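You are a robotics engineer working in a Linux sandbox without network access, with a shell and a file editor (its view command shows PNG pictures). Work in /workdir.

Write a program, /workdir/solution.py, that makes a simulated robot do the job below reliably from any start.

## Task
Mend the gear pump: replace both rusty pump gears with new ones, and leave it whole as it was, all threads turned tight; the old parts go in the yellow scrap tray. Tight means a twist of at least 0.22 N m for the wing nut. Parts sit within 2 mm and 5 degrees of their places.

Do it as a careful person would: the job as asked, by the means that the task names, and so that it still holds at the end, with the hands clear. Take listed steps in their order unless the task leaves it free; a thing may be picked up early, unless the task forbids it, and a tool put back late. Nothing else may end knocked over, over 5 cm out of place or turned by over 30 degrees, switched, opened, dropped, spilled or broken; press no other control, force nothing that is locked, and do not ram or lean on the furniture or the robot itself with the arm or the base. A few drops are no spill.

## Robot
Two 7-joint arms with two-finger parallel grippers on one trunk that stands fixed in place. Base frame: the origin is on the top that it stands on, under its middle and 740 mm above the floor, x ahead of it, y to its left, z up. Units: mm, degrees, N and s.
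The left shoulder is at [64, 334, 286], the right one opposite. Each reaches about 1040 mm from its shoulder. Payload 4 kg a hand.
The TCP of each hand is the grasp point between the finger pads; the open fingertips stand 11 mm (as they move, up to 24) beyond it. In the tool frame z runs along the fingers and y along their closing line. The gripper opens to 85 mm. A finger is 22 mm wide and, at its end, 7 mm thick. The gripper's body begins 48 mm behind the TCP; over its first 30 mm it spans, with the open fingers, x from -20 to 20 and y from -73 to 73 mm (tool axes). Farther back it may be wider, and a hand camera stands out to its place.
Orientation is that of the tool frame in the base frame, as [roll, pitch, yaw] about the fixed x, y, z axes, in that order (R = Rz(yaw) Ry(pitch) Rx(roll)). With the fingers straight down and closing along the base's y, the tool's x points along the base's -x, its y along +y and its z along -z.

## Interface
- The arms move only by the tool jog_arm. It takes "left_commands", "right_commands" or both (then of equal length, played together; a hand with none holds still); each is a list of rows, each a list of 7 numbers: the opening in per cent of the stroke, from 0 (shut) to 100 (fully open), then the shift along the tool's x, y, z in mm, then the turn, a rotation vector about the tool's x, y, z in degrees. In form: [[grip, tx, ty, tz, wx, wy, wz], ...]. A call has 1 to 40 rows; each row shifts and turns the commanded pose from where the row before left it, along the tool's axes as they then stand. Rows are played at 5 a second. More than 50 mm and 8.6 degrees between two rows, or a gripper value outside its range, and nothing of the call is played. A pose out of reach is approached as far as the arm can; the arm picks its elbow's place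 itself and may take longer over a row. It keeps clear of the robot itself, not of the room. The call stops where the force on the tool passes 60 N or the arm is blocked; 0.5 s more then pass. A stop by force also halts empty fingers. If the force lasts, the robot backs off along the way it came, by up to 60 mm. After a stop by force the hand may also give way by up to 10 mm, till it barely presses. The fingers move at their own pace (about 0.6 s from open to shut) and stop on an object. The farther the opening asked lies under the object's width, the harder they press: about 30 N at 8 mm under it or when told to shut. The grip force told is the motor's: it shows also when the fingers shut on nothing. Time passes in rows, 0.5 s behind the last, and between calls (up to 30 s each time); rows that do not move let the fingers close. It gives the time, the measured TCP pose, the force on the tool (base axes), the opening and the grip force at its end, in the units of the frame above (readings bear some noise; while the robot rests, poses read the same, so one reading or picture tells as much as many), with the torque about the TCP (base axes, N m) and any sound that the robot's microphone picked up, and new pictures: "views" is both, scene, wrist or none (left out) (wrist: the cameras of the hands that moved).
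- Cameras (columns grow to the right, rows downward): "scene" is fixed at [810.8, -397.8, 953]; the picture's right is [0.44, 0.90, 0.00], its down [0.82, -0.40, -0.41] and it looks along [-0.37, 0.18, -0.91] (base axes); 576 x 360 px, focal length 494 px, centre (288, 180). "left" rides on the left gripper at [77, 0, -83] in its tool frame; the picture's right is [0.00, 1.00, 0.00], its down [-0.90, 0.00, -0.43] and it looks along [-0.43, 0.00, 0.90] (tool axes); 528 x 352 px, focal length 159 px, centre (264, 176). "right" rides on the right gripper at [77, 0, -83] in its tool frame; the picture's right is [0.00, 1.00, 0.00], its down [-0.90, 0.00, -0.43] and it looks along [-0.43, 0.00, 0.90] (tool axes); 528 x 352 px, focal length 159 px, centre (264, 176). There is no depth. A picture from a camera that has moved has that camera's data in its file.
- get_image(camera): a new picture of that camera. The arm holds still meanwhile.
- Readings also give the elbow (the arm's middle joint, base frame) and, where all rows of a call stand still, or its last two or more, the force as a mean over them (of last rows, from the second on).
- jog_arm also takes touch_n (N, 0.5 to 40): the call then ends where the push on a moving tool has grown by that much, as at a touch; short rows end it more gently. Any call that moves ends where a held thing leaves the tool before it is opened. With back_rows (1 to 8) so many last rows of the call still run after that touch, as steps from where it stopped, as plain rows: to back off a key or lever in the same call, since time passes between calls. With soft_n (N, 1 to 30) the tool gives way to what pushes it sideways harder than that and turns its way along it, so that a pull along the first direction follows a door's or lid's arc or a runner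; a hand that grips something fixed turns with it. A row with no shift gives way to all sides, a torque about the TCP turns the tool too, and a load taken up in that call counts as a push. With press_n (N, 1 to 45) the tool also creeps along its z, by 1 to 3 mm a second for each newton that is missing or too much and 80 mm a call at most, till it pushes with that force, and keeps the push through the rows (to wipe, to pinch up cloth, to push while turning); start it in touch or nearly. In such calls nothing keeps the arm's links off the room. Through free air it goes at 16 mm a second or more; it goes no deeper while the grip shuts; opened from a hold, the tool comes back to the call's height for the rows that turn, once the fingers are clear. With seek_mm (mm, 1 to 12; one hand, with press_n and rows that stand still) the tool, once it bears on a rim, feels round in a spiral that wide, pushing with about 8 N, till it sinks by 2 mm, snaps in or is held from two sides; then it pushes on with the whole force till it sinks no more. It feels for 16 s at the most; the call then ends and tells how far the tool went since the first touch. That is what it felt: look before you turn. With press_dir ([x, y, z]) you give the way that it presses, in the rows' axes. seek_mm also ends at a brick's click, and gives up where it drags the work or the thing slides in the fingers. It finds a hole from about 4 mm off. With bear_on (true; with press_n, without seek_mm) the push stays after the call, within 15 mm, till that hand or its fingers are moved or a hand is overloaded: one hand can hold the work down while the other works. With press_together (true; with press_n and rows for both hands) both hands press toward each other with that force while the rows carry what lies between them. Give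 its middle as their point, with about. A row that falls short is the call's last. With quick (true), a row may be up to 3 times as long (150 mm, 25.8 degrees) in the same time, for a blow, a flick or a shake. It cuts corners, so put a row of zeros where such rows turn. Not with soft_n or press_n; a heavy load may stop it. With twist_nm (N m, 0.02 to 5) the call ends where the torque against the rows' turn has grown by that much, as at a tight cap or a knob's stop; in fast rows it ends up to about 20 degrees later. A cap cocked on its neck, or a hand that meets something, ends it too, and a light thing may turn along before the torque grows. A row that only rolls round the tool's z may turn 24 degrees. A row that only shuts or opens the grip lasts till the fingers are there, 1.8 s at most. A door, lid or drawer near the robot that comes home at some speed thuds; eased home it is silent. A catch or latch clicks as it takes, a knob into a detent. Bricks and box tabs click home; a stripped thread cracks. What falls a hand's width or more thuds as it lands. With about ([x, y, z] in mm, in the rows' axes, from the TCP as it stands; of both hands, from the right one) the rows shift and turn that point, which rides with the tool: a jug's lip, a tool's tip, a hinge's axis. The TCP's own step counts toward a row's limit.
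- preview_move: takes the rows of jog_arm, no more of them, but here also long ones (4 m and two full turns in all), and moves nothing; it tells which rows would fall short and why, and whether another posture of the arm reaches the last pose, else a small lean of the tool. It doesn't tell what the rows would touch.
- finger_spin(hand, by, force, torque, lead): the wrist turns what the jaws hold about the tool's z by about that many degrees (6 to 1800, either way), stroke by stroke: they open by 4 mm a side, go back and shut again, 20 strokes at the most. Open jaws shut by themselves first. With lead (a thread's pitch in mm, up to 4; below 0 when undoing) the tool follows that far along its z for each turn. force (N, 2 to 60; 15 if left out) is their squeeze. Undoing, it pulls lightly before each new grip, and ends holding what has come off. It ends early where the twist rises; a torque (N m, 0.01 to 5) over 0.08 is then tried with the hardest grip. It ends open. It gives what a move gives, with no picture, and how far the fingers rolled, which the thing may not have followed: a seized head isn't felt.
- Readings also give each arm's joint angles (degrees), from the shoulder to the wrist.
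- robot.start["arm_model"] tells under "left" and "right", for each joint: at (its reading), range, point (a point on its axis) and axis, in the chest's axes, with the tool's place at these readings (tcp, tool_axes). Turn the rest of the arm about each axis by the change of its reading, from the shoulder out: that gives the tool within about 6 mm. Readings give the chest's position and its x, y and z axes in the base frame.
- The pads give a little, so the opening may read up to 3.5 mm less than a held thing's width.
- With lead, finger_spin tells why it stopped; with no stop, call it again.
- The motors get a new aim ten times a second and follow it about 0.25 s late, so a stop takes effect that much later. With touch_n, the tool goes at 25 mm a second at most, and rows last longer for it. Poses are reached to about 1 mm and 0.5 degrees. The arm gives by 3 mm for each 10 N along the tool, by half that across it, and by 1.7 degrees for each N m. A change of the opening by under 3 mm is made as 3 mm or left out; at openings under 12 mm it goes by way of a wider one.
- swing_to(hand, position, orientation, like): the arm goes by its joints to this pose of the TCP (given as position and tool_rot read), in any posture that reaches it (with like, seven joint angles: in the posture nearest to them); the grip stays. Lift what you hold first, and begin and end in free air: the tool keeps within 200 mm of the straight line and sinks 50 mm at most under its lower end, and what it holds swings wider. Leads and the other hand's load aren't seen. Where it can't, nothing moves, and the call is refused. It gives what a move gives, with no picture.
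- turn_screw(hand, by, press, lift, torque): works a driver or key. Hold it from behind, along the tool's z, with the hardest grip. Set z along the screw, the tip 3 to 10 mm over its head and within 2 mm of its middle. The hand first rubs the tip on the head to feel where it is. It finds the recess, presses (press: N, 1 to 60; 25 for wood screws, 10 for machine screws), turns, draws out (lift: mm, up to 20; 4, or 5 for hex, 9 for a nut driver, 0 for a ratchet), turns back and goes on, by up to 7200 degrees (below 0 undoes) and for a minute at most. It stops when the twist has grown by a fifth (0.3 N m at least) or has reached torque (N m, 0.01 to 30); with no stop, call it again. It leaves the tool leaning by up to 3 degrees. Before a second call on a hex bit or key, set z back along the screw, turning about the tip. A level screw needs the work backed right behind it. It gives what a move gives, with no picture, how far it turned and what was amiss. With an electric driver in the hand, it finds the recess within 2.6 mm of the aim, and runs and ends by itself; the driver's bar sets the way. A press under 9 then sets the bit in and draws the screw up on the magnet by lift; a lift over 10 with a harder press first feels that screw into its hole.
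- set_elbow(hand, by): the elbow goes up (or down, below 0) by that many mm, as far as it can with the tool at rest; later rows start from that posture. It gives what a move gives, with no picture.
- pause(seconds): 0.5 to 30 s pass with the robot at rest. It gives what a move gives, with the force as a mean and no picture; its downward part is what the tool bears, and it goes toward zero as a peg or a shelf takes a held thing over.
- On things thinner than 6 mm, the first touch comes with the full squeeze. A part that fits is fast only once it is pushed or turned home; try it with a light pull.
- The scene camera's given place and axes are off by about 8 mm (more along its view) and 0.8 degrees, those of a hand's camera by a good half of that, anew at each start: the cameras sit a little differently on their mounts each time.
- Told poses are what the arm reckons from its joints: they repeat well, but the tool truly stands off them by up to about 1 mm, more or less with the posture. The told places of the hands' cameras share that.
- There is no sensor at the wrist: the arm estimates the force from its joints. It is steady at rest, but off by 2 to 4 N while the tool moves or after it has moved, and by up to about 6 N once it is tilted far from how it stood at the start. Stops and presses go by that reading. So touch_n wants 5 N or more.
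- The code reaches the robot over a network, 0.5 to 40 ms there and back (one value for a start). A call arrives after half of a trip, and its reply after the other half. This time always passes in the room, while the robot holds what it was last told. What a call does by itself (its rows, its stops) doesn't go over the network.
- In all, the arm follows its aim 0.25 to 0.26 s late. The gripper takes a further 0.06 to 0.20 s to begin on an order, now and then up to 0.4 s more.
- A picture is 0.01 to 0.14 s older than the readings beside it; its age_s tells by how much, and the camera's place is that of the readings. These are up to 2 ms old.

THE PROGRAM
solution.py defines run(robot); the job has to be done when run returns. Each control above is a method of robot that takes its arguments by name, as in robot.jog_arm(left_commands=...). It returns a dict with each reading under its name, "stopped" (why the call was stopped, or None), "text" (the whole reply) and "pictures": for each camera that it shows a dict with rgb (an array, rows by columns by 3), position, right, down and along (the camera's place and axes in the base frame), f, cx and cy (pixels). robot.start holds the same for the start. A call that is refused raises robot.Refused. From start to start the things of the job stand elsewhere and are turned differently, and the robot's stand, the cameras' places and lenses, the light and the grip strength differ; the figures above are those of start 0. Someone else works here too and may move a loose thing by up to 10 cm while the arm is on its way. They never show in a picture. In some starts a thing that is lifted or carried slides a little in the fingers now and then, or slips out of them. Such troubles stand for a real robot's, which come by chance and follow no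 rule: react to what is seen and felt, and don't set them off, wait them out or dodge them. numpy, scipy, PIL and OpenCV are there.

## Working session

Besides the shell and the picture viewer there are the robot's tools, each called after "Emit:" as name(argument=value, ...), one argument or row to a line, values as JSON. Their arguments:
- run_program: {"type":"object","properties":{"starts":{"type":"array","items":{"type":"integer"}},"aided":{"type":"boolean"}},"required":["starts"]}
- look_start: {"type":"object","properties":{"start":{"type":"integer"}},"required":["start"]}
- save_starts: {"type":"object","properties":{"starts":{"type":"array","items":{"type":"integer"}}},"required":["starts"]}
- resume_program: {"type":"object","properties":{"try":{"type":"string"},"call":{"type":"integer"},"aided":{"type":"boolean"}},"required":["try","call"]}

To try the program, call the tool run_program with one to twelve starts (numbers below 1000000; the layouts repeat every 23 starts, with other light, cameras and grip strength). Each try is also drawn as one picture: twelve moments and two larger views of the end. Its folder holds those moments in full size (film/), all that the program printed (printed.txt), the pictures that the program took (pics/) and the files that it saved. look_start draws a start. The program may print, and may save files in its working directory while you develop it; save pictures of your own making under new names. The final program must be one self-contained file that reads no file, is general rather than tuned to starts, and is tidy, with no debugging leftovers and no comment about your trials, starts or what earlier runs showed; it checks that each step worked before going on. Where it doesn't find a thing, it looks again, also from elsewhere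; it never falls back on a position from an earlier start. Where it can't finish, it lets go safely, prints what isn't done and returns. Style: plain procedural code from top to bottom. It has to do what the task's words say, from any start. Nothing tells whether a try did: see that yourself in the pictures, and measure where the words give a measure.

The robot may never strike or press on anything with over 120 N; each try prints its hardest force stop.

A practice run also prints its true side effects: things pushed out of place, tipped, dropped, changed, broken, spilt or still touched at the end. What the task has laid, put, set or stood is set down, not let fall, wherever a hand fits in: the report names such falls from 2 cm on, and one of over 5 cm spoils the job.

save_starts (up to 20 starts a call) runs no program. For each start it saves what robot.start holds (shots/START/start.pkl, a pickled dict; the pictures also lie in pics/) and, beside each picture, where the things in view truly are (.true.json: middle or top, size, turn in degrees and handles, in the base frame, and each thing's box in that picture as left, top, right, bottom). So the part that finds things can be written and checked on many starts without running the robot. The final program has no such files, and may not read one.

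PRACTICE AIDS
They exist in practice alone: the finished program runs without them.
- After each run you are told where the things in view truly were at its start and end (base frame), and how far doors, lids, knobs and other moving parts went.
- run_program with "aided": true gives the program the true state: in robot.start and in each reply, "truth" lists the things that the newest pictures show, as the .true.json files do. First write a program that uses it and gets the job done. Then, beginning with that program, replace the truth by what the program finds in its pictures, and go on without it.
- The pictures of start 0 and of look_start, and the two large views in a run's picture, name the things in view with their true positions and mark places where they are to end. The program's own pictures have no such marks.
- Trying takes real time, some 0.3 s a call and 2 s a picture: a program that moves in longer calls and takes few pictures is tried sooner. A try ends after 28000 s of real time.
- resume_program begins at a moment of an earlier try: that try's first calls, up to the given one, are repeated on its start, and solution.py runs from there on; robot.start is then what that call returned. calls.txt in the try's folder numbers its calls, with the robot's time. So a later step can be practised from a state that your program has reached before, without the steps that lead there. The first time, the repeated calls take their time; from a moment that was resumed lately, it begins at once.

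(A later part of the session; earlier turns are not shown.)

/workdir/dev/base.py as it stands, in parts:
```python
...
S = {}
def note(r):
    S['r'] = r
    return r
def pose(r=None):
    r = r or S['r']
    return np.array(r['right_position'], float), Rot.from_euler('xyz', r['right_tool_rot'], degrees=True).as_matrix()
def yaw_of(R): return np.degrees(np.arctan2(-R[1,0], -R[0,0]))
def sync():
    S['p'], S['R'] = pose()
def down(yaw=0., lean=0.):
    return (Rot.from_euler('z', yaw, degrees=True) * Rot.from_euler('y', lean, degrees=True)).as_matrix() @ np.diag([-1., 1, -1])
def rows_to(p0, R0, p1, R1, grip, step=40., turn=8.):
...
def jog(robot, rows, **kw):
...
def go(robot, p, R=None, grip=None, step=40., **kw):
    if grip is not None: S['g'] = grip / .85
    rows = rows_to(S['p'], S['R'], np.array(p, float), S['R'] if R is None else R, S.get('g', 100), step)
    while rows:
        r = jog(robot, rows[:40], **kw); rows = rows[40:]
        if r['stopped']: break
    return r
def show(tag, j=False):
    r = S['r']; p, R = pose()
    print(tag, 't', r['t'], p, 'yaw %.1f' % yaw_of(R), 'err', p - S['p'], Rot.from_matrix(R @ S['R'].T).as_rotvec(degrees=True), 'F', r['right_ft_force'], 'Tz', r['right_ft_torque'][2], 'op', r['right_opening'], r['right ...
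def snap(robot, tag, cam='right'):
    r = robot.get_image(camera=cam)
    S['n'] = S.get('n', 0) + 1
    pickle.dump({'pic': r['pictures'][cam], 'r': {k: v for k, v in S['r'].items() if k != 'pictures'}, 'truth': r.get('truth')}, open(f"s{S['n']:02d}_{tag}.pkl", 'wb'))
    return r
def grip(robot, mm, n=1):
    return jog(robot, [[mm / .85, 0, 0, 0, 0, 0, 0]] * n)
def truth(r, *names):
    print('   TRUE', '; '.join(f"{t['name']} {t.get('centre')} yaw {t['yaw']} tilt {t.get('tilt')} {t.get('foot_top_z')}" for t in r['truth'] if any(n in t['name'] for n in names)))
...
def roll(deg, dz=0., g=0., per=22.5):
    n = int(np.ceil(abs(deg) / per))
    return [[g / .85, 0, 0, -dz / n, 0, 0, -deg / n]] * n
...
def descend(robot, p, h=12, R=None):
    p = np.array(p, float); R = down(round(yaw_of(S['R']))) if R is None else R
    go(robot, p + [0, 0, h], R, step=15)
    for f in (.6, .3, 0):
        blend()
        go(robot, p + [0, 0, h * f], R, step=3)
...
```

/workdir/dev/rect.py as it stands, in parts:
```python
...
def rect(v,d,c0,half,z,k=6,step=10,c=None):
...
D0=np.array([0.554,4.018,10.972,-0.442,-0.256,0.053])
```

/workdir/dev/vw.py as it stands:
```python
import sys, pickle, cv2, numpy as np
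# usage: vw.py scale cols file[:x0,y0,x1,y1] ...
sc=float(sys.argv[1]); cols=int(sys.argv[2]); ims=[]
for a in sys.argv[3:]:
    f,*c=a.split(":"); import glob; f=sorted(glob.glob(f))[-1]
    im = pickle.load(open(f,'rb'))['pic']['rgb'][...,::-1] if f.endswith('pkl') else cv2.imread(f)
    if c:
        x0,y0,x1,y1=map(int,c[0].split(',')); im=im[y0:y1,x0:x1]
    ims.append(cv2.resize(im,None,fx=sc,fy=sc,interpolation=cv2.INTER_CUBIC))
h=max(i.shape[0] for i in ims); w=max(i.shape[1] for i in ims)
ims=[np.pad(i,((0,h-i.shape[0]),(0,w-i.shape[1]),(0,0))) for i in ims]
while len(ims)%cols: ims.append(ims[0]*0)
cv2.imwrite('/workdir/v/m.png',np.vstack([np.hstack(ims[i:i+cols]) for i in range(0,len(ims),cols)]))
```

```bash
cd /workdir; cat $(ls -d runs/* | tail -1)/printed.txt | sed 's/red pump//g; s/pump gear//g; s/stopped in row.*/STOP/' | head -27| cut -c1-200
```

```text
stub t 296.2 [ 460.1 -183.6   88.8] yaw 0.3 err [ 0.1 -0.1  0.8] [-0.1 -0.   0.3] F [0.6, 0.0, 2.1] Tz 0.02 op 28.0 0.1    
shut t 297.3 [ 459.9 -183.4   87.8] yaw 0.3 err [-0.1  0.1 -0.2] [-0.1 -0.   0.3] F [0.7, 0.5, 1.6] Tz 0.15 op 11.9 29.6    
lifted t 301.6 [ 459.4 -183.1  162.3] yaw 0.3 err [-0.6  0.4 -0.7] [-0.1 -0.   0.3] F [0.8, -0.7, -2.6] Tz -0.14 op 11.9 29.4    
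   TRUE rusty  [459.0, -183.0, 130.0] yaw 0.0 tilt 0 [105.0, 155.0]; rusty  [490.0, -184.0, 56.0] yaw 15.0 tilt 0 [31.0, 80.0];  body [475.0, -183.0, 56.0] yaw 0.0 tilt 0 [12.0, 100.0]
down t 310.5 [ 690.1 -164.5   74. ] yaw 0.2 err [0.1 0.5 0. ] [0.2 0.3 0.2] F [0.0, -0.6, 2.3] Tz 0.04 op 11.9 29.4  STOP
   TRUE rusty  [690.0, -164.0, 41.0] yaw 3.0 tilt 0 [16.0, 65.0]; rusty  [490.0, -184.0, 56.0] yaw 15.0 tilt 0 [31.0, 80.0];  body [475.0, -183.0, 56.0] yaw 0.0 tilt 0 [12.0, 100.0]
stub t 318.0 [ 489.4 -183.8   88.1] yaw 0.1 err [-0.6 -0.3  0.1] [-0.2  0.2  0.1] F [1.1, 1.1, 0.4] Tz -0.01 op 26.9 0.0    
shut t 319.1 [ 490.2 -183.5   88.5] yaw 0.1 err [0.2 0.  0.5] [-0.2  0.1  0.1] F [1.4, 0.3, -0.2] Tz -0.02 op 11.9 29.3    
lifted t 323.5 [ 490.  -183.3  162.4] yaw 0.1 err [ 0.   0.2 -0.6] [-0.2  0.2  0.1] F [1.3, -0.8, -1.9] Tz -0.01 op 11.9 29.8    
   TRUE rusty  [690.0, -164.0, 41.0] yaw 3.0 tilt 0 [16.0, 65.0]; rusty  [489.0, -183.0, 130.0] yaw 15.0 tilt 0 [105.0, 154.0];  body [475.0, -183.0, 56.0] yaw 0.0 tilt 0 [12.0, 100.0]
down t 341.5 [ 622.7 -138.   159.4] yaw 0.1 err [-67.3 -23.   97.4] [-0.2  0.2  0.1] F [0.2, -0.9, -0.7] Tz 0.11 op 11.9 29.5    
   TRUE rusty  [690.0, -164.0, 41.0] yaw 3.0 tilt 0 [16.0, 65.0]; rusty  [669.0, -137.0, 33.0] yaw 161.0 tilt 119 [3.0, 62.0];  body [475.0, -183.0, 56.0] yaw 0.0 tilt 0 [12.0, 100.0]
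new t 361.4 [ 518.3 -328.    70.7] yaw 18.6 err [-0.7 -0.   1.7] [-0.09 -0.03 -0.4 ] F [-0.7, 0.0, 2.3] Tz 0.07 op 29.7 0.0    
shut t 362.6 [ 518.3 -328.    69.9] yaw 18.7 err [-0.7 -0.   0.9] [ 0.25 -0.12 -0.3 ] F [-0.7, -0.8, 1.7] Tz -0.05 op 11.9 29.9    
   TRUE new  [519.0, -328.0, 37.0] yaw 109.0 tilt 1 [12.0, 61.0]; new  [593.0, -329.0, 37.0] yaw -110.0 tilt 0 [12.0, 61.0]
   TRUE new  [519.0, -328.0, 136.0] yaw 108.0 tilt 1 [111.0, 160.0]; new  [593.0, -329.0, 37.0] yaw -110.0 tilt 0 [12.0, 61.0]
   TRUE new  [460.0, -183.0, 137.0] yaw 89.0 tilt 1 [112.0, 162.0]; new  [593.0, -329.0, 37.0] yaw -110.0 tilt 0 [12.0, 61.0];  body [475.0, -183.0, 56.0] yaw 0.0 tilt 0 [12.0, 100.0]
   TRUE new  [460.0, -131.0, 297.0] yaw 90.0 tilt 1 [273.0, 322.0]; new  [593.0, -329.0, 37.0] yaw -110.0 tilt 0 [12.0, 61.0]
above t 373.6 [ 460.6 -184.   122. ] yaw -0.3 err [ 0.6 -0.7  0. ] [-0.  -0.1 -0.3] F [0.3, 0.0, -1.2] Tz 0.02 op 11.9 30.0    
   TRUE new  [461.0, -184.0, 89.0] yaw 90.0 tilt 1 [64.0, 113.0]; new  [593.0, -329.0, 37.0] yaw -110.0 tilt 0 [12.0, 61.0];  body [475.0, -183.0, 56.0] yaw 0.0 tilt 0 [12.0, 100.0]
in t 378.1 [ 459.7 -183.2   88.9] yaw -0.3 err [-0.3  0.1  0. ] [-0.  -0.1 -0.3] F [-1.3, 0.4, 0.9] Tz 0.18 op 11.9 29.5  STOP
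   TRUE new  [460.0, -183.0, 56.0] yaw 90.0 tilt 0 [31.0, 80.0]; new  [593.0, -329.0, 37.0] yaw -110.0 tilt 0 [12.0, 61.0];  body [475.0, -183.0, 56.0] yaw 0.0 tilt 0 [12.0, 100.0]
   TRUE new  [460.0, -183.0, 56.0] yaw 90.0 tilt 0 [31.0, 80.0]; new  [593.0, -329.0, 37.0] yaw -110.0 tilt 0 [12.0, 61.0];  body [475.0, -183.0, 56.0] yaw 0.0 tilt 0 [12.0, 100.0]
new t 386.2 [ 593.3 -328.9   68.9] yaw 10.3 err [ 0.3  0.1 -0.1] [0.28 0.15 0.3 ] F [-0.5, -0.8, 0.5] Tz 0.01 op 31.1 0.0    
shut t 387.4 [ 593.3 -329.1   68.9] yaw 10.3 err [ 0.3 -0.1 -0.1] [0.28 0.15 0.3 ] F [-0.3, -0.9, 0.8] Tz 0.02 op 11.9 29.5    
   TRUE new  [460.0, -183.0, 56.0] yaw 90.0 tilt 0 [31.0, 80.0]; new  [593.0, -329.0, 37.0] yaw -110.0 tilt 0 [12.0, 61.0]
   TRUE new  [460.0, -183.0, 56.0] yaw 90.0 tilt 0 [31.0, 80.0]; new  [593.0, -329.0, 135.0] yaw -110.0 tilt 0 [110.0, 160.0]
```

```bash
cd /workdir/runs/008_start0; ls *.pkl | tr '\n' ' '; python3 ../../dev/vw.py 3 3 s07*.pkl:190,110,350,270 s08*.pkl:190,40,350,200 s09*.pkl:190,130,350,290 s12*.pkl:190,130,350,290 s13*.pkl:60,100,220,260 s19*.pkl:190,130,350,290; grep -n "" calls.txt | sed -n 172,180p
```

```text
s01_oldheld.pkl s02_oldup.pkl s03_left.pkl s04_oldheld.pkl s05_oldup.pkl s06_left.pkl s07_empty.pkl s08_empty.pkl s09_prenew.pkl s10_newheld.pkl s11_newup.pkl s12_newover.pkl s13_side.pkl s14_newover.pkl s15_newin.pkl s16_newleft.pkl s17_newheld.pkl s18_newup.pkl s19_newover.pkl s20_newover.pkl s21_newin.pkl s22_newleft.pkl 172:172 323.5 s jog_arm
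173:173 323.5 s get_image
174:174 325.0 s jog_arm
175:175 325.8 s jog_arm
176:176 331.9 s jog_arm
177:177 338.2 s jog_arm
178:178 338.9 s jog_arm
179:179 341.5 s jog_arm
180:180 342.4 s jog_arm
```

View /workdir/v/m.png

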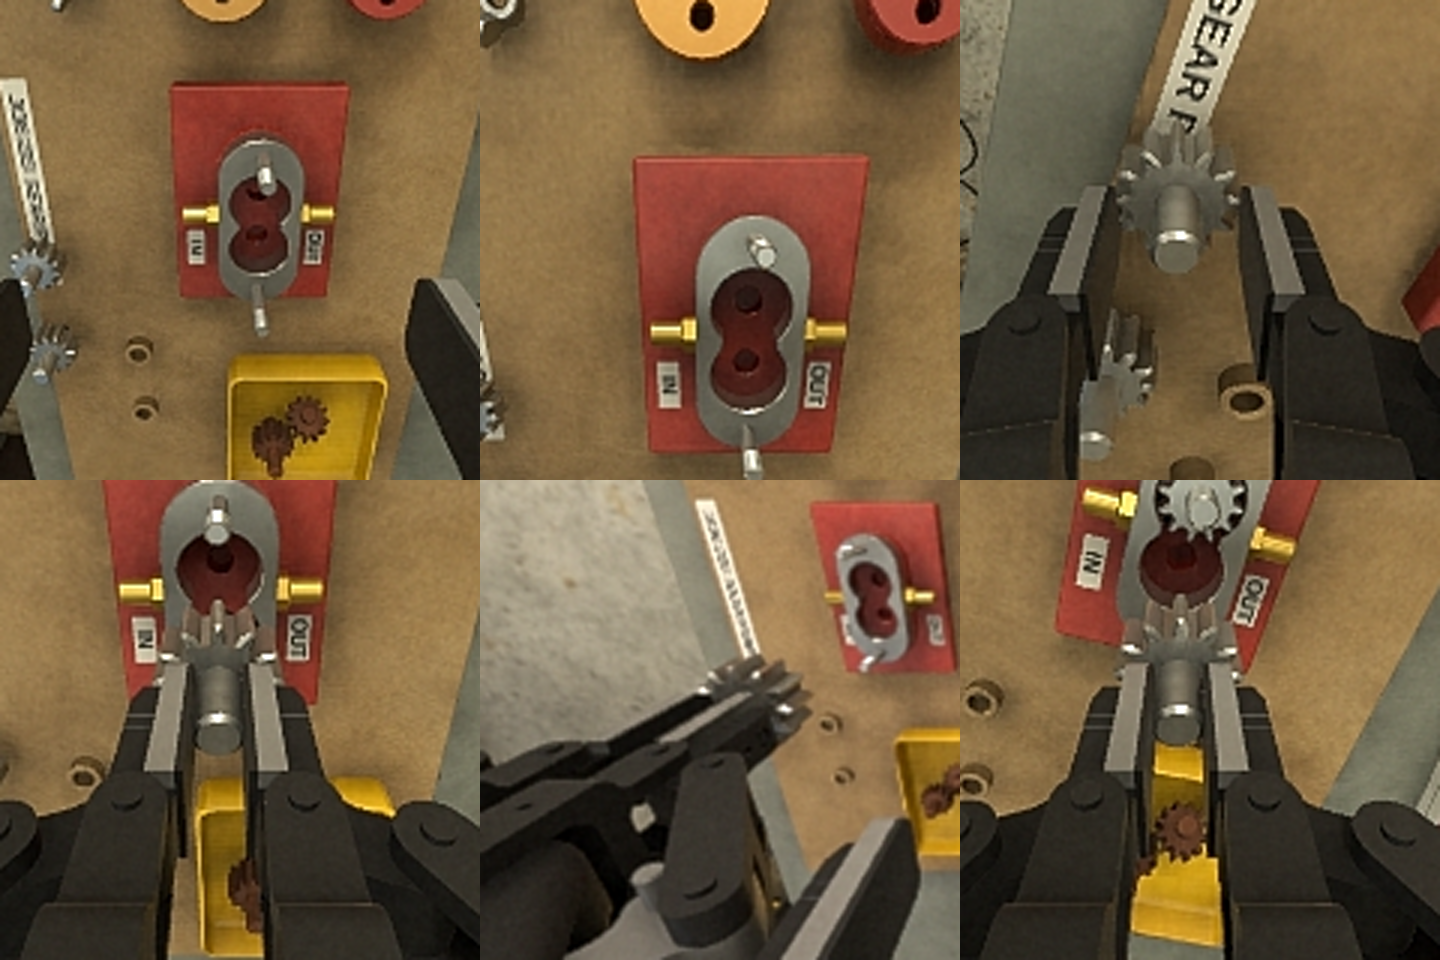

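```bash
cd /workdir
cat > dev/e7.py <<'EOF'
def run(robot):
    note(robot.start) if 'right_position' in robot.start else note(robot.pause(seconds=.5))
    sync(); S['g'] = 100
    go(robot, [475, -183, 160], down(0), grip=75)
    rows = rows_to(S['p'], S['R'], np.array([690, -115, 165.]), down(0), 50) + [[50, 0, 0, 45, 0, 0, 0]] * 2
    print(robot.preview_move(right_commands=rows)['text'])
    r = robot.jog_arm(left_commands=[[100, 0, 0, -40, 0, 0, 0]] * 2 + [[100, 0, 45, 0, 0, 0, 0]] * 7); print(r['left_position'], r['stopped'], r['left_elbow'])
    print(robot.preview_move(right_commands=rows)['text'])
    go(robot, [309.3, -205, 150]); descend(robot, [309.3, -205, 41]); grip(robot, 0); show('plate'); go(robot, S['p'] + [0, 0, 100]); go(robot, [475, -183.3, 140])
    descend(robot, [475, -183.3, 124]); show('over'); snap(robot, 'plateover')
    go(robot, S['p'] - [0, 0, 55], step=2, touch_n=10); show('in'); truth(snap(robot, 'platein'), 'plate', 'body')
    grip(robot, 75); go(robot, S['p'] + [0, 0, 70])
    go(robot, [310, -121, 150]); descend(robot, [310, -121, 46]); grip(robot, 0); show('cover'); go(robot, S['p'] + [0, 0, 100]); go(robot, [475, -183.3, 146])
    descend(robot, [475, -183.3, 128]); show('over'); snap(robot, 'coverover')
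    go(robot, S['p'] - [0, 0, 45], step=2, touch_n=10); show('in'); truth(snap(robot, 'coverin'), 'cover', 'body')
    grip(robot, 75); go(robot, S['p'] + [0, 0, 60])
    go(robot, [343.7, -285, 150], down(180 - 25), grip=30); descend(robot, [343.7, -285, 38]); grip(robot, 0); show('nut'); go(robot, S['p'] + [0, 0, 110])
    go(robot, [432, -183.3, 148], down(180)); descend(robot, [432, -183.3, 130]); show('over'); snap(robot, 'nutover')
    go(robot, S['p'] - [0, 0, 20], step=1.5, touch_n=6); show('on'); truth(snap(robot, 'nuton'), 'wing', 'body')
    for i in range(16):
        r = jog(robot, [[0] * 7] + roll(-180, dz=-.625, per=15), twist_nm=.25); show('turn %d' % i)
        if i < 3 or i > 10: truth(snap(robot, 'nuton'), 'wing', 'body')
        if r['stopped']: break
        jog(robot, [[50 / .85] + [0] * 6] + roll(180, g=50))
    for i in range(10):
        r = jog(robot, roll(-4) + [[0] * 7] * 2); show('more %d' % i); truth(snap(robot, 'nuton'), 'wing', 'body')
EOF
cat dev/base.py dev/e7.py > solution.py; tail -1 runs/008_start0/calls.txt
```

```text
233 403.6 s get_image
```

Emit:
resume_program(
  try="008_start0",
  call=233,
  aided=true,
)

```text
start 0: the program ran to its end; ended at 507 s after 83 calls; force stops 0; side effects: gp nut0 is still touched; picture: runs/009_start0/film.png
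truly, at the start (base frame, mm): new pump gear middle [519.0, -328.0, 37.0], turned 109.0 degrees; new pump gear middle [593.0, -329.0, 37.0], turned -110.0 degrees; bronze wear plate middle [475.0, -183.0, 64.0], turned 0.0 degrees; red pump cover middle [475.0, -183.0, 79.0], turned 0.0 degrees; wing nut middle [432.0, -183.0, 97.0], turned 0.0 degrees; wing nut middle [518.0, -183.0, 97.0], turned 0.0 degrees; scrap top [690.0, -140.0, 16.0], turned 0.0 degrees; gear pump leaflet middle [506.0, 101.0, 133.0], turned 8.0 degrees; red pump body middle [475.0, -183.0, 56.0], turned 0.0 degrees; gear pump job board middle [475.0, -195.0, 11.0], turned 0.0 degrees
truly, at the end (base frame, mm): new pump gear middle [589.0, -283.0, 33.0], turned 145.0 degrees; bronze wear plate middle [475.0, -183.0, 64.0], turned 0.0 degrees; red pump cover middle [475.0, -183.0, 79.0], turned 0.0 degrees; wing nut middle [432.0, -183.0, 102.0], turned 78.0 degrees; wing nut middle [284.0, -264.0, 19.0], turned -10.0 degrees; rusty pump gear middle [690.0, -164.0, 41.0], turned 0.0 degrees; rusty pump gear middle [585.0, -140.0, 29.0], turned 90.0 degrees; scrap top [690.0, -140.0, 16.0], turned 0.0 degrees; red pump body middle [475.0, -183.0, 56.0], turned 0.0 degrees; gear pump job board middle [475.0, -195.0, 11.0], turned 0.0 degrees; yellow scrap tray middle [690.0, -140.0, 26.0], turned 0.0 degrees; gear pump leaflet middle [506.0, 101.0, 133.0], turned 8.0 degrees
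2.0] yaw 106.0 tilt 0 [92.0, 113.0]; wing nut [284.0, -264.0, 19.0] yaw -10.0 tilt 118 [7.0, 31.0]; red pump body [475.0, -183.0, 56.0] yaw 0.0 tilt 0 [12.0, 100.0]
more 3 t 500.5 [ 432.1 -183.9  115.7] yaw 93.3 err [ 0.1  -0.6  -1.68] [-0.01  0.2   0.17] F [-0.2, 0.9, 1.8] Tz 0.09 op 15.7 29.7    
   TRUE wing nut [432.0, -183.0, 102.0] yaw 102.0 tilt 0 [92.0, 113.0]; wing nut [284.0, -264.0, 19.0] yaw -10.0 tilt 118 [7.0, 31.0]; red pump body [475.0, -183.0, 56.0] yaw 0.0 tilt 0 [12.0, 100.0]
more 4 t 501.6 [ 432.1 -183.9  115.7] yaw 89.5 err [ 0.1  -0.6  -1.68] [0.   0.3  0.37] F [0.7, 0.5, 1.2] Tz -0.23 op 15.7 29.8    
   TRUE wing nut [432.0, -183.0, 102.0] yaw 98.0 tilt 0 [92.0, 113.0]; wing nut [284.0, -264.0, 19.0] yaw -10.0 tilt 118 [7.0, 31.0]; red pump body [475.0, -183.0, 56.0] yaw 0.0 tilt 0 [12.0, 100.0]
more 5 t 502.8 [ 431.9 -183.8  115.6] yaw 85.5 err [-0.1  -0.5  -1.78] [-0.21 -0.08  0.38] F [0.6, 0.9, 0.4] Tz -0.05 op 15.7 30.0    
   TRUE wing nut [432.0, -183.0, 102.0] yaw 94.0 tilt 0 [92.0, 113.0]; wing nut [284.0, -264.0, 19.0] yaw -10.0 tilt 118 [7.0, 31.0]; red pump body [475.0, -183.0, 56.0] yaw 0.0 tilt 0 [12.0, 100.0]
more 6 t 503.9 [ 431.9 -183.8  115.6] yaw 81.4 err [-0.1  -0.5  -1.78] [-0.2   0.03  0.27] F [-0.5, 0.7, -0.1] Tz 0.1 op 15.7 30.1    
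   TRUE wing nut [432.0, -183.0, 102.0] yaw 90.0 tilt 0 [92.0, 113.0]; wing nut [284.0, -264.0, 19.0] yaw -10.0 tilt 118 [7.0, 31.0]; red pump body [475.0, -183.0, 56.0] yaw 0.0 tilt 0 [12.0, 100.0]
more 7 t 505.1 [ 431.9 -183.8  115.6] yaw 77.4 err [-0.1  -0.5  -1.78] [-0.17  0.14  0.27] F [1.3, 0.8, 0.7] Tz 0.11 op 15.7 29.8    
   TRUE wing nut [432.0, -183.0, 102.0] yaw 86.0 tilt 0 [92.0, 113.0]; wing nut [284.0, -264.0, 19.0] yaw -10.0 tilt 118 [7.0, 31.0]; red pump body [475.0, -183.0, 56.0] yaw 0.0 tilt 0 [12.0, 100.0]
more 8 t 506.2 [ 431.9 -183.8  115.6] yaw 73.6 err [-0.1  -0.5  -1.78] [-0.16  0.15  0.47] F [0.1, 1.2, 1.3] Tz 0.07 op 15.7 30.2    
   TRUE wing nut [432.0, -183.0, 102.0] yaw 82.0 tilt 0 [92.0, 113.0]; wing nut [284.0, -264.0, 19.0] yaw -10.0 tilt 118 [7.0, 31.0]; red pump body [475.0, -183.0, 56.0] yaw 0.0 tilt 0 [12.0, 100.0]
more 9 t 507.4 [ 431.9 -183.8  115.6] yaw 69.5 err [-0.1  -0.5  -1.78] [-0.12  0.26  0.37] F [0.5, 0.9, -0.1] Tz -0.08 op 15.7 30.2    
   TRUE wing nut [432.0, -183.0, 102.0] yaw 78.0 tilt 0 [92.0, 113.0]; wing nut [284.0, -264.0, 19.0] yaw -10.0 tilt 118 [7.0, 31.0]; red pump body [475.0, -183.0, 56.0] yaw 0.0 tilt 0 [12.0, 100.0]
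```

```bash
cd /workdir; cat $(ls -d runs/* | tail -1)/printed.txt | sed 's/red pump//g; s/pump gear//g; s/stopped in row.*/STOP/; s/wing nut .284[^;]*;//; s/err \[[^]]*\] \[[^]]*\]//' | head -58| cut -c1-260
```

```text
right hand would fall short: row 5, 6, 7, 8 (row 5: the arm would meet the other arm; short by 38.0 mm and 0.0 degrees; another posture of the arm reaches the last pose)
[459.4, 312.3, 464.1] None [156.0, 344.2, 695.1]
every row is in reach
plate t 413.5 [ 309.1 -204.3   41.5] yaw -0.1  F [0.0, 0.0, 0.8] Tz 0.15 op 56.0 30.0    
over t 420.6 [ 475.7 -183.1  124.5] yaw -0.1  F [1.3, -0.7, -2.2] Tz 0.03 op 56.0 30.0    
in t 426.2 [ 475.4 -183.7   79.9] yaw -0.1  F [0.6, -1.0, -0.6] Tz 0.19 op 56.0 30.3  STOP
   TRUE bronze wear plate [476.0, -183.0, 64.0] yaw 0.0 tilt 0 [60.0, 68.0];  body [475.0, -183.0, 56.0] yaw 0.0 tilt 0 [12.0, 100.0]
cover t 436.4 [ 310.  -121.2   46.7] yaw -0.1  F [0.1, -0.9, 3.1] Tz 0.12 op 50.0 29.9    
over t 442.8 [ 474.6 -183.2  127. ] yaw 0.4  F [-1.2, 0.4, -0.5] Tz 0.1 op 50.0 30.6    
in t 447.7 [ 475.2 -183.2   92.9] yaw 0.5  F [-0.2, 0.1, -0.1] Tz -0.03 op 50.0 29.4  STOP
   TRUE  cover [475.0, -183.0, 79.0] yaw 0.0 tilt 0 [68.0, 89.0];  body [475.0, -183.0, 56.0] yaw 0.0 tilt 0 [12.0, 100.0]
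nut t 460.1 [ 343.9 -285.2   37.8] yaw 155.1  F [0.3, 0.6, 1.4] Tz 0.04 op 16.1 30.2    
over t 467.6 [ 432.1 -183.3  129.5] yaw -180.0  F [0.9, -0.3, 1.0] Tz 0.03 op 16.1 29.8    
on t 470.1 [ 432.  -183.4  119.5] yaw -180.0  F [-0.5, -1.0, 2.1] Tz -0.02 op 16.1 29.4  STOP
   TRUE wing nut [432.0, -183.0, 105.0] yaw 2.0 tilt 0 [94.0, 115.0];   body [475.0, -183.0, 56.0] yaw 0.0 tilt 0 [12.0, 100.0]
turn 0 t 474.9 [ 431.9 -183.1  119. ] yaw -0.1  F [-0.3, -1.1, 2.3] Tz 0.04 op 16.1 29.9    
   TRUE wing nut [432.0, -183.0, 104.0] yaw -177.0 tilt 0 [93.0, 115.0];   body [475.0, -183.0, 56.0] yaw 0.0 tilt 0 [12.0, 100.0]
turn 1 t 481.7 [ 431.6 -183.1  117.7] yaw -0.2  F [-2.8, -5.4, 1.5] Tz 0.2 op 16.1 29.9    
   TRUE wing nut [432.0, -183.0, 103.0] yaw 5.0 tilt 0 [93.0, 114.0];   body [475.0, -183.0, 56.0] yaw 0.0 tilt 0 [12.0, 100.0]
turn 2 t 489.4 [ 432.  -183.1  116.4] yaw -0.1  F [-0.4, -4.2, 0.0] Tz 0.21 op 15.7 29.9    
   TRUE wing nut [432.0, -183.0, 103.0] yaw -172.0 tilt 0 [92.0, 114.0];   body [475.0, -183.0, 56.0] yaw 0.0 tilt 0 [12.0, 100.0]
turn 3 t 495.9 [ 432.2 -183.9  115.8] yaw 109.3  F [0.5, -1.4, 1.3] Tz 0.01 op 15.7 29.9  STOP
more 0 t 497.0 [ 432.1 -183.9  115.7] yaw 105.5  F [1.0, -1.7, 0.9] Tz -0.02 op 15.7 29.5    
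   TRUE wing nut [432.0, -183.0, 102.0] yaw 114.0 tilt 0 [92.0, 113.0];   body [475.0, -183.0, 56.0] yaw 0.0 tilt 0 [12.0, 100.0]
more 1 t 498.2 [ 432.1 -183.9  115.7] yaw 101.5  F [0.0, 0.0, 0.8] Tz -0.02 op 15.7 29.8    
   TRUE wing nut [432.0, -183.0, 102.0] yaw 110.0 tilt 0 [92.0, 113.0];   body [475.0, -183.0, 56.0] yaw 0.0 tilt 0 [12.0, 100.0]
more 2 t 499.3 [ 432.1 -183.9  115.7] yaw 97.3  F [0.1, -0.3, 1.2] Tz -0.03 op 15.7 29.8    
   TRUE wing nut [432.0, -183.0, 102.0] yaw 106.0 tilt 0 [92.0, 113.0];   body [475.0, -183.0, 56.0] yaw 0.0 tilt 0 [12.0, 100.0]
more 3 t 500.5 [ 432.1 -183.9  115.7] yaw 93.3  F [-0.2, 0.9, 1.8] Tz 0.09 op 15.7 29.7    
   TRUE wing nut [432.0, -183.0, 102.0] yaw 102.0 tilt 0 [92.0, 113.0];   body [475.0, -183.0, 56.0] yaw 0.0 tilt 0 [12.0, 100.0]
more 4 t 501.6 [ 432.1 -183.9  115.7] yaw 89.5  F [0.7, 0.5, 1.2] Tz -0.23 op 15.7 29.8    
   TRUE wing nut [432.0, -183.0, 102.0] yaw 98.0 tilt 0 [92.0, 113.0];   body [475.0, -183.0, 56.0] yaw 0.0 tilt 0 [12.0, 100.0]
more 5 t 502.8 [ 431.9 -183.8  115.6] yaw 85.5  F [0.6, 0.9, 0.4] Tz -0.05 op 15.7 30.0    
   TRUE wing nut [432.0, -183.0, 102.0] yaw 94.0 tilt 0 [92.0, 113.0];   body [475.0, -183.0, 56.0] yaw 0.0 tilt 0 [12.0, 100.0]
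more 6 t 503.9 [ 431.9 -183.8  115.6] yaw 81.4  F [-0.5, 0.7, -0.1] Tz 0.1 op 15.7 30.1    
   TRUE wing nut [432.0, -183.0, 102.0] yaw 90.0 tilt 0 [92.0, 113.0];   body [475.0, -183.0, 56.0] yaw 0.0 tilt 0 [12.0, 100.0]
more 7 t 505.1 [ 431.9 -183.8  115.6] yaw 77.4  F [1.3, 0.8, 0.7] Tz 0.11 op 15.7 29.8    
   TRUE wing nut [432.0, -183.0, 102.0] yaw 86.0 tilt 0 [92.0, 113.0];   body [475.0, -183.0, 56.0] yaw 0.0 tilt 0 [12.0, 100.0]
more 8 t 506.2 [ 431.9 -183.8  115.6] yaw 73.6  F [0.1, 1.2, 1.3] Tz 0.07 op 15.7 30.2    
   TRUE wing nut [432.0, -183.0, 102.0] yaw 82.0 tilt 0 [92.0, 113.0];   body [475.0, -183.0, 56.0] yaw 0.0 tilt 0 [12.0, 100.0]
more 9 t 507.4 [ 431.9 -183.8  115.6] yaw 69.5  F [0.5, 0.9, -0.1] Tz -0.08 op 15.7 30.2    
   TRUE wing nut [432.0, -183.0, 102.0] yaw 78.0 tilt 0 [92.0, 113.0];   body [475.0, -183.0, 56.0] yaw 0.0 tilt 0 [12.0, 100.0]
```

```bash
cd /workdir/runs/009_start0; ls film; head -3 calls.txt; diff <(head -233 calls.txt) <(head -233 ../008_start0/calls.txt) | head; python3 ../../dev/vw.py 1.3 3 film/00*:200,100,480,340 film/02*:200,100,480,340 film/11*:200,100,480,340 s01*.pkl:130,100,410,340  ../008_start0/film/11*:200,100,480,340 ../008_start0/s22*:130,100,410,340
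```

```text
00_288s.png
01_304s.png
02_320s.png
03_341s.png
04_361s.png
05_382s.png
06_403s.png
07_426s.png
08_449s.png
09_475s.png
10_500s.png
11_507s.png
1 2.8 s swing_to
2 4.1 s jog_arm
3 5.0 s jog_arm
158,233c158,233
< 158 307.1 s jog_arm
< 159 308.0 s jog_arm
< 160 308.9 s jog_arm
< 161 311.0 s jog_arm
< 162 311.9 s jog_arm
< 163 313.6 s jog_arm
< 164 313.6 s get_image
< 165 316.1 s jog_arm
< 166 317.4 s jog_arm
```

View /workdir/v/m.png

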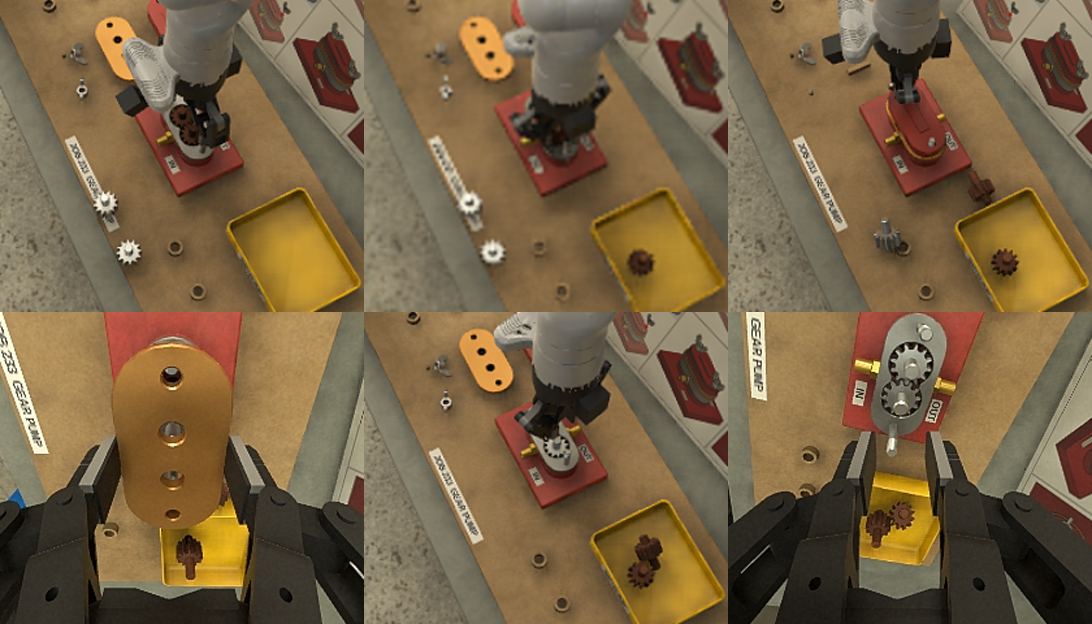

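```bash
cd /workdir; cat > dev/e8.py <<'EOF'
def run(robot):
    note(robot.start) if 'right_position' in robot.start else note(robot.pause(seconds=.5))
    sync(); S['g'] = 0
    def tr(tag):
        r = snap(robot, 'n'); T = {t['name']: t for t in r['truth'] if abs(t.get('centre', [0, 0])[1] + 183) < 5}
        q = S['r']; print(tag, 'z', q['right_position'][2], 'yaw %.1f cmd %.1f' % (yaw_of(pose()[1]), yaw_of(S['R'])), 'F', q['right_ft_force'], 'Tz', q['right_ft_torque'][2], 'op', q['right_opening'], 'nut', T['wing nut']['yaw'], T['wing nut']['foot_top_z'], 'body', T['red pump body']['centre'], T['red pump body']['yaw'], q['stopped'], [l for l in q['text'].split('\n') if not l.startswith(('left_', 'right_', 'chest', 't:'))])
    tr('start')
    jog(robot, roll(-69.5)); jog(robot, [[50 / .85] + [0] * 6] + roll(180, g=50)); descend(robot, [432, -183.3, 114], h=4)
    for i in range(8):
        r = jog(robot, [[0] * 7] + roll(-180, dz=-.625, per=15), twist_nm=.5); tr('turn %d' % i)
        if r['stopped']: break
        jog(robot, [[50 / .85] + [0] * 6] + roll(180, g=50))
    for i in range(22):
        r = jog(robot, roll(-5) + [[0] * 7] * 2); tr('more %d' % i)
EOF
cat dev/base.py dev/e8.py > solution.py; tail -1 runs/009_start0/calls.txt
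```

```text
316 507.4 s get_image
```

Emit:
resume_program(
  try="009_start0",
  call=316,
  aided=true,
)

```text
start 0: the program crashed; ended at 583 s after 34 calls; force stops 0; side effects: gp nut0 is still touched; picture: runs/010_start0/film.png
truly, at the start (base frame, mm): new pump gear middle [519.0, -328.0, 37.0], turned 109.0 degrees; new pump gear middle [593.0, -329.0, 37.0], turned -110.0 degrees; bronze wear plate middle [475.0, -183.0, 64.0], turned 0.0 degrees; red pump cover middle [475.0, -183.0, 79.0], turned 0.0 degrees; wing nut middle [432.0, -183.0, 97.0], turned 0.0 degrees; wing nut middle [518.0, -183.0, 97.0], turned 0.0 degrees; scrap top [690.0, -140.0, 16.0], turned 0.0 degrees; gear pump leaflet middle [506.0, 101.0, 133.0], turned 8.0 degrees; red pump body middle [475.0, -183.0, 56.0], turned 0.0 degrees; gear pump job board middle [475.0, -195.0, 11.0], turned 0.0 degrees
truly, at the end (base frame, mm): new pump gear middle [589.0, -283.0, 33.0], turned 145.0 degrees; new pump gear middle [489.0, -191.0, 56.0], turned -114.0 degrees; bronze wear plate middle [309.0, -204.0, 26.0], turned 0.0 degrees; red pump cover middle [310.0, -121.0, 33.0], turned 0.0 degrees; wing nut middle [431.0, -183.0, 97.0], turned -10.0 degrees; wing nut middle [284.0, -265.0, 19.0], turned -10.0 degrees; rusty pump gear middle [690.0, -164.0, 41.0], turned 0.0 degrees; rusty pump gear middle [585.0, -141.0, 29.0], turned 90.0 degrees; scrap top [690.0, -140.0, 16.0], turned 0.0 degrees; red pump body middle [474.0, -189.0, 56.0], turned -8.0 degrees; gear pump job board middle [475.0, -195.0, 11.0], turned 0.0 degrees; yellow scrap tray middle [690.0, -140.0, 26.0], turned 0.0 degrees; gear pump leaflet middle [506.0, 101.0, 133.0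], turned 8.0 degrees
 [475.0, -183.0, 56.0] 0.0 None ["right joints allow a turn about the tool's z of: [0.0, -360.0]"]
turn 4 z 109.1 yaw -48.4 cmd -110.0 F [1.5, 4.2, 0.4] Tz 0.06 op 16.1 nut 155.0 [88.0, 110.0] body [475.0, -183.0, 56.0] 0.0 None ["right joints allow a turn about the tool's z of: [0.0, -360.0]"]
turn 5 z 108.5 yaw -48.4 cmd -110.0 F [0.5, 2.2, 0.0] Tz -0.04 op 16.1 nut -25.0 [87.0, 109.0] body [475.0, -183.0, 56.0] 0.0 None ["right joints allow a turn about the tool's z of: [0.0, -360.0]"]
turn 6 z 107.1 yaw -48.6 cmd -110.0 F [1.0, 3.6, 1.8] Tz 0.22 op 16.1 nut 155.0 [87.0, 108.0] body [475.0, -183.0, 56.0] 0.0 None ["right joints allow a turn about the tool's z of: [0.0, -360.0]"]
turn 7 z 106.2 yaw -30.1 cmd -30.1 F [1.6, -1.4, 0.6] Tz 0.37 op 15.7 nut -2.0 [86.0, 108.0] body [475.0, -183.0, 56.0] 0.0 stopped in row 13 (right hand): the torque grew by the amount asked; the commanded pose is now the measured one ["right joints allow a turn about the tool's z of: [10.0, -360.0]", 'stopped in row 13 (right hand): the torque grew by the amount asked; the commanded pose is now the measured one']
more 0 z 106.1 yaw -33.2 cmd -35.1 F [0.6, 0.0, -0.9] Tz 1.3 op 16.8 nut -2.0 [86.0, 108.0] body [475.0, -183.0, 56.0] -1.0 None ["right joints allow a turn about the tool's z of: [10.0, -360.0]"]
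Traceback (most recent call last):
  File "solution.py", line 109, in run
    r = jog(robot, roll(-5) + [[0] * 7] * 2); tr('more %d' % i)
                                              ~~^^^^^^^^^^^^^^^
  File "solution.py", line 101, in tr
    q = S['r']; print(tag, 'z', q['right_position'][2], 'yaw %.1f cmd %.1f' % (yaw_of(pose()[1]), yaw_of(S['R'])), 'F', q['right_ft_force'], 'Tz', q['right_ft_torque'][2], 'op', q['right_opening'], 'nut', T['wing nut']['yaw'], T['wing nut']['foot_top_z'], 'body', T['red pump body']['centre'], T['red pump body']['yaw'], q['stopped'], [l for l in q['text'].split('\n') if not l.startswith(('left_', 'right_', 'chest', 't:'))])
                                                                                                                                                                                                                                                                        ~^^^^^^^^^^^^^^^^^
KeyError: 'red pump body'
```

```bash
cd /workdir; cat $(ls -d runs/* | tail -1)/printed.txt | head -20| cut -c1-260
```

```text
start z 128.2 yaw -40.3 cmd -40.3 F [-5.9, -5.0, 1.9] Tz 0.0 op 3.8 nut -40.0 [91.0, 113.0] body [475.0, -183.0, 56.0] 0.0 None ['taken']
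turn 0 z 113.8 yaw -48.4 cmd -110.0 F [-0.4, 3.8, -0.1] Tz 0.0 op 16.1 nut 158.0 [91.0, 112.0] body [475.0, -183.0, 56.0] 0.0 None ['right hand out of reach, approached as far as the arm can: row 10 (row 10: joint 6, 7 at its end (1 is at the shoulder); short 
turn 1 z 113.7 yaw -48.3 cmd -110.0 F [1.1, 4.3, 0.6] Tz -0.06 op 16.1 nut -25.0 [90.0, 112.0] body [475.0, -183.0, 56.0] 0.0 None ["right joints allow a turn about the tool's z of: [0.0, -360.0]"]
turn 2 z 112.4 yaw -48.4 cmd -110.0 F [0.0, 4.9, 2.4] Tz 0.08 op 16.1 nut 155.0 [89.0, 111.0] body [475.0, -183.0, 56.0] 0.0 None ["right joints allow a turn about the tool's z of: [0.0, -360.0]"]
turn 3 z 110.6 yaw -48.5 cmd -110.0 F [-1.1, 4.0, 2.1] Tz 0.14 op 16.1 nut -25.0 [89.0, 110.0] body [475.0, -183.0, 56.0] 0.0 None ["right joints allow a turn about the tool's z of: [0.0, -360.0]"]
turn 4 z 109.1 yaw -48.4 cmd -110.0 F [1.5, 4.2, 0.4] Tz 0.06 op 16.1 nut 155.0 [88.0, 110.0] body [475.0, -183.0, 56.0] 0.0 None ["right joints allow a turn about the tool's z of: [0.0, -360.0]"]
turn 5 z 108.5 yaw -48.4 cmd -110.0 F [0.5, 2.2, 0.0] Tz -0.04 op 16.1 nut -25.0 [87.0, 109.0] body [475.0, -183.0, 56.0] 0.0 None ["right joints allow a turn about the tool's z of: [0.0, -360.0]"]
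turn 6 z 107.1 yaw -48.6 cmd -110.0 F [1.0, 3.6, 1.8] Tz 0.22 op 16.1 nut 155.0 [87.0, 108.0] body [475.0, -183.0, 56.0] 0.0 None ["right joints allow a turn about the tool's z of: [0.0, -360.0]"]
turn 7 z 106.2 yaw -30.1 cmd -30.1 F [1.6, -1.4, 0.6] Tz 0.37 op 15.7 nut -2.0 [86.0, 108.0] body [475.0, -183.0, 56.0] 0.0 stopped in row 13 (right hand): the torque grew by the amount asked; the commanded pose is now the measured one ["right joints allow a t
more 0 z 106.1 yaw -33.2 cmd -35.1 F [0.6, 0.0, -0.9] Tz 1.3 op 16.8 nut -2.0 [86.0, 108.0] body [475.0, -183.0, 56.0] -1.0 None ["right joints allow a turn about the tool's z of: [10.0, -360.0]"]
Traceback (most recent call last):
  File "solution.py", line 109, in run
    r = jog(robot, roll(-5) + [[0] * 7] * 2); tr('more %d' % i)
                                              ~~^^^^^^^^^^^^^^^
  File "solution.py", line 101, in tr
    q = S['r']; print(tag, 'z', q['right_position'][2], 'yaw %.1f cmd %.1f' % (yaw_of(pose()[1]), yaw_of(S['R'])), 'F', q['right_ft_force'], 'Tz', q['right_ft_torque'][2], 'op', q['right_opening'], 'nut', T['wing nut']['yaw'], T['wing nut']['foot_top_z'], 'bod
```

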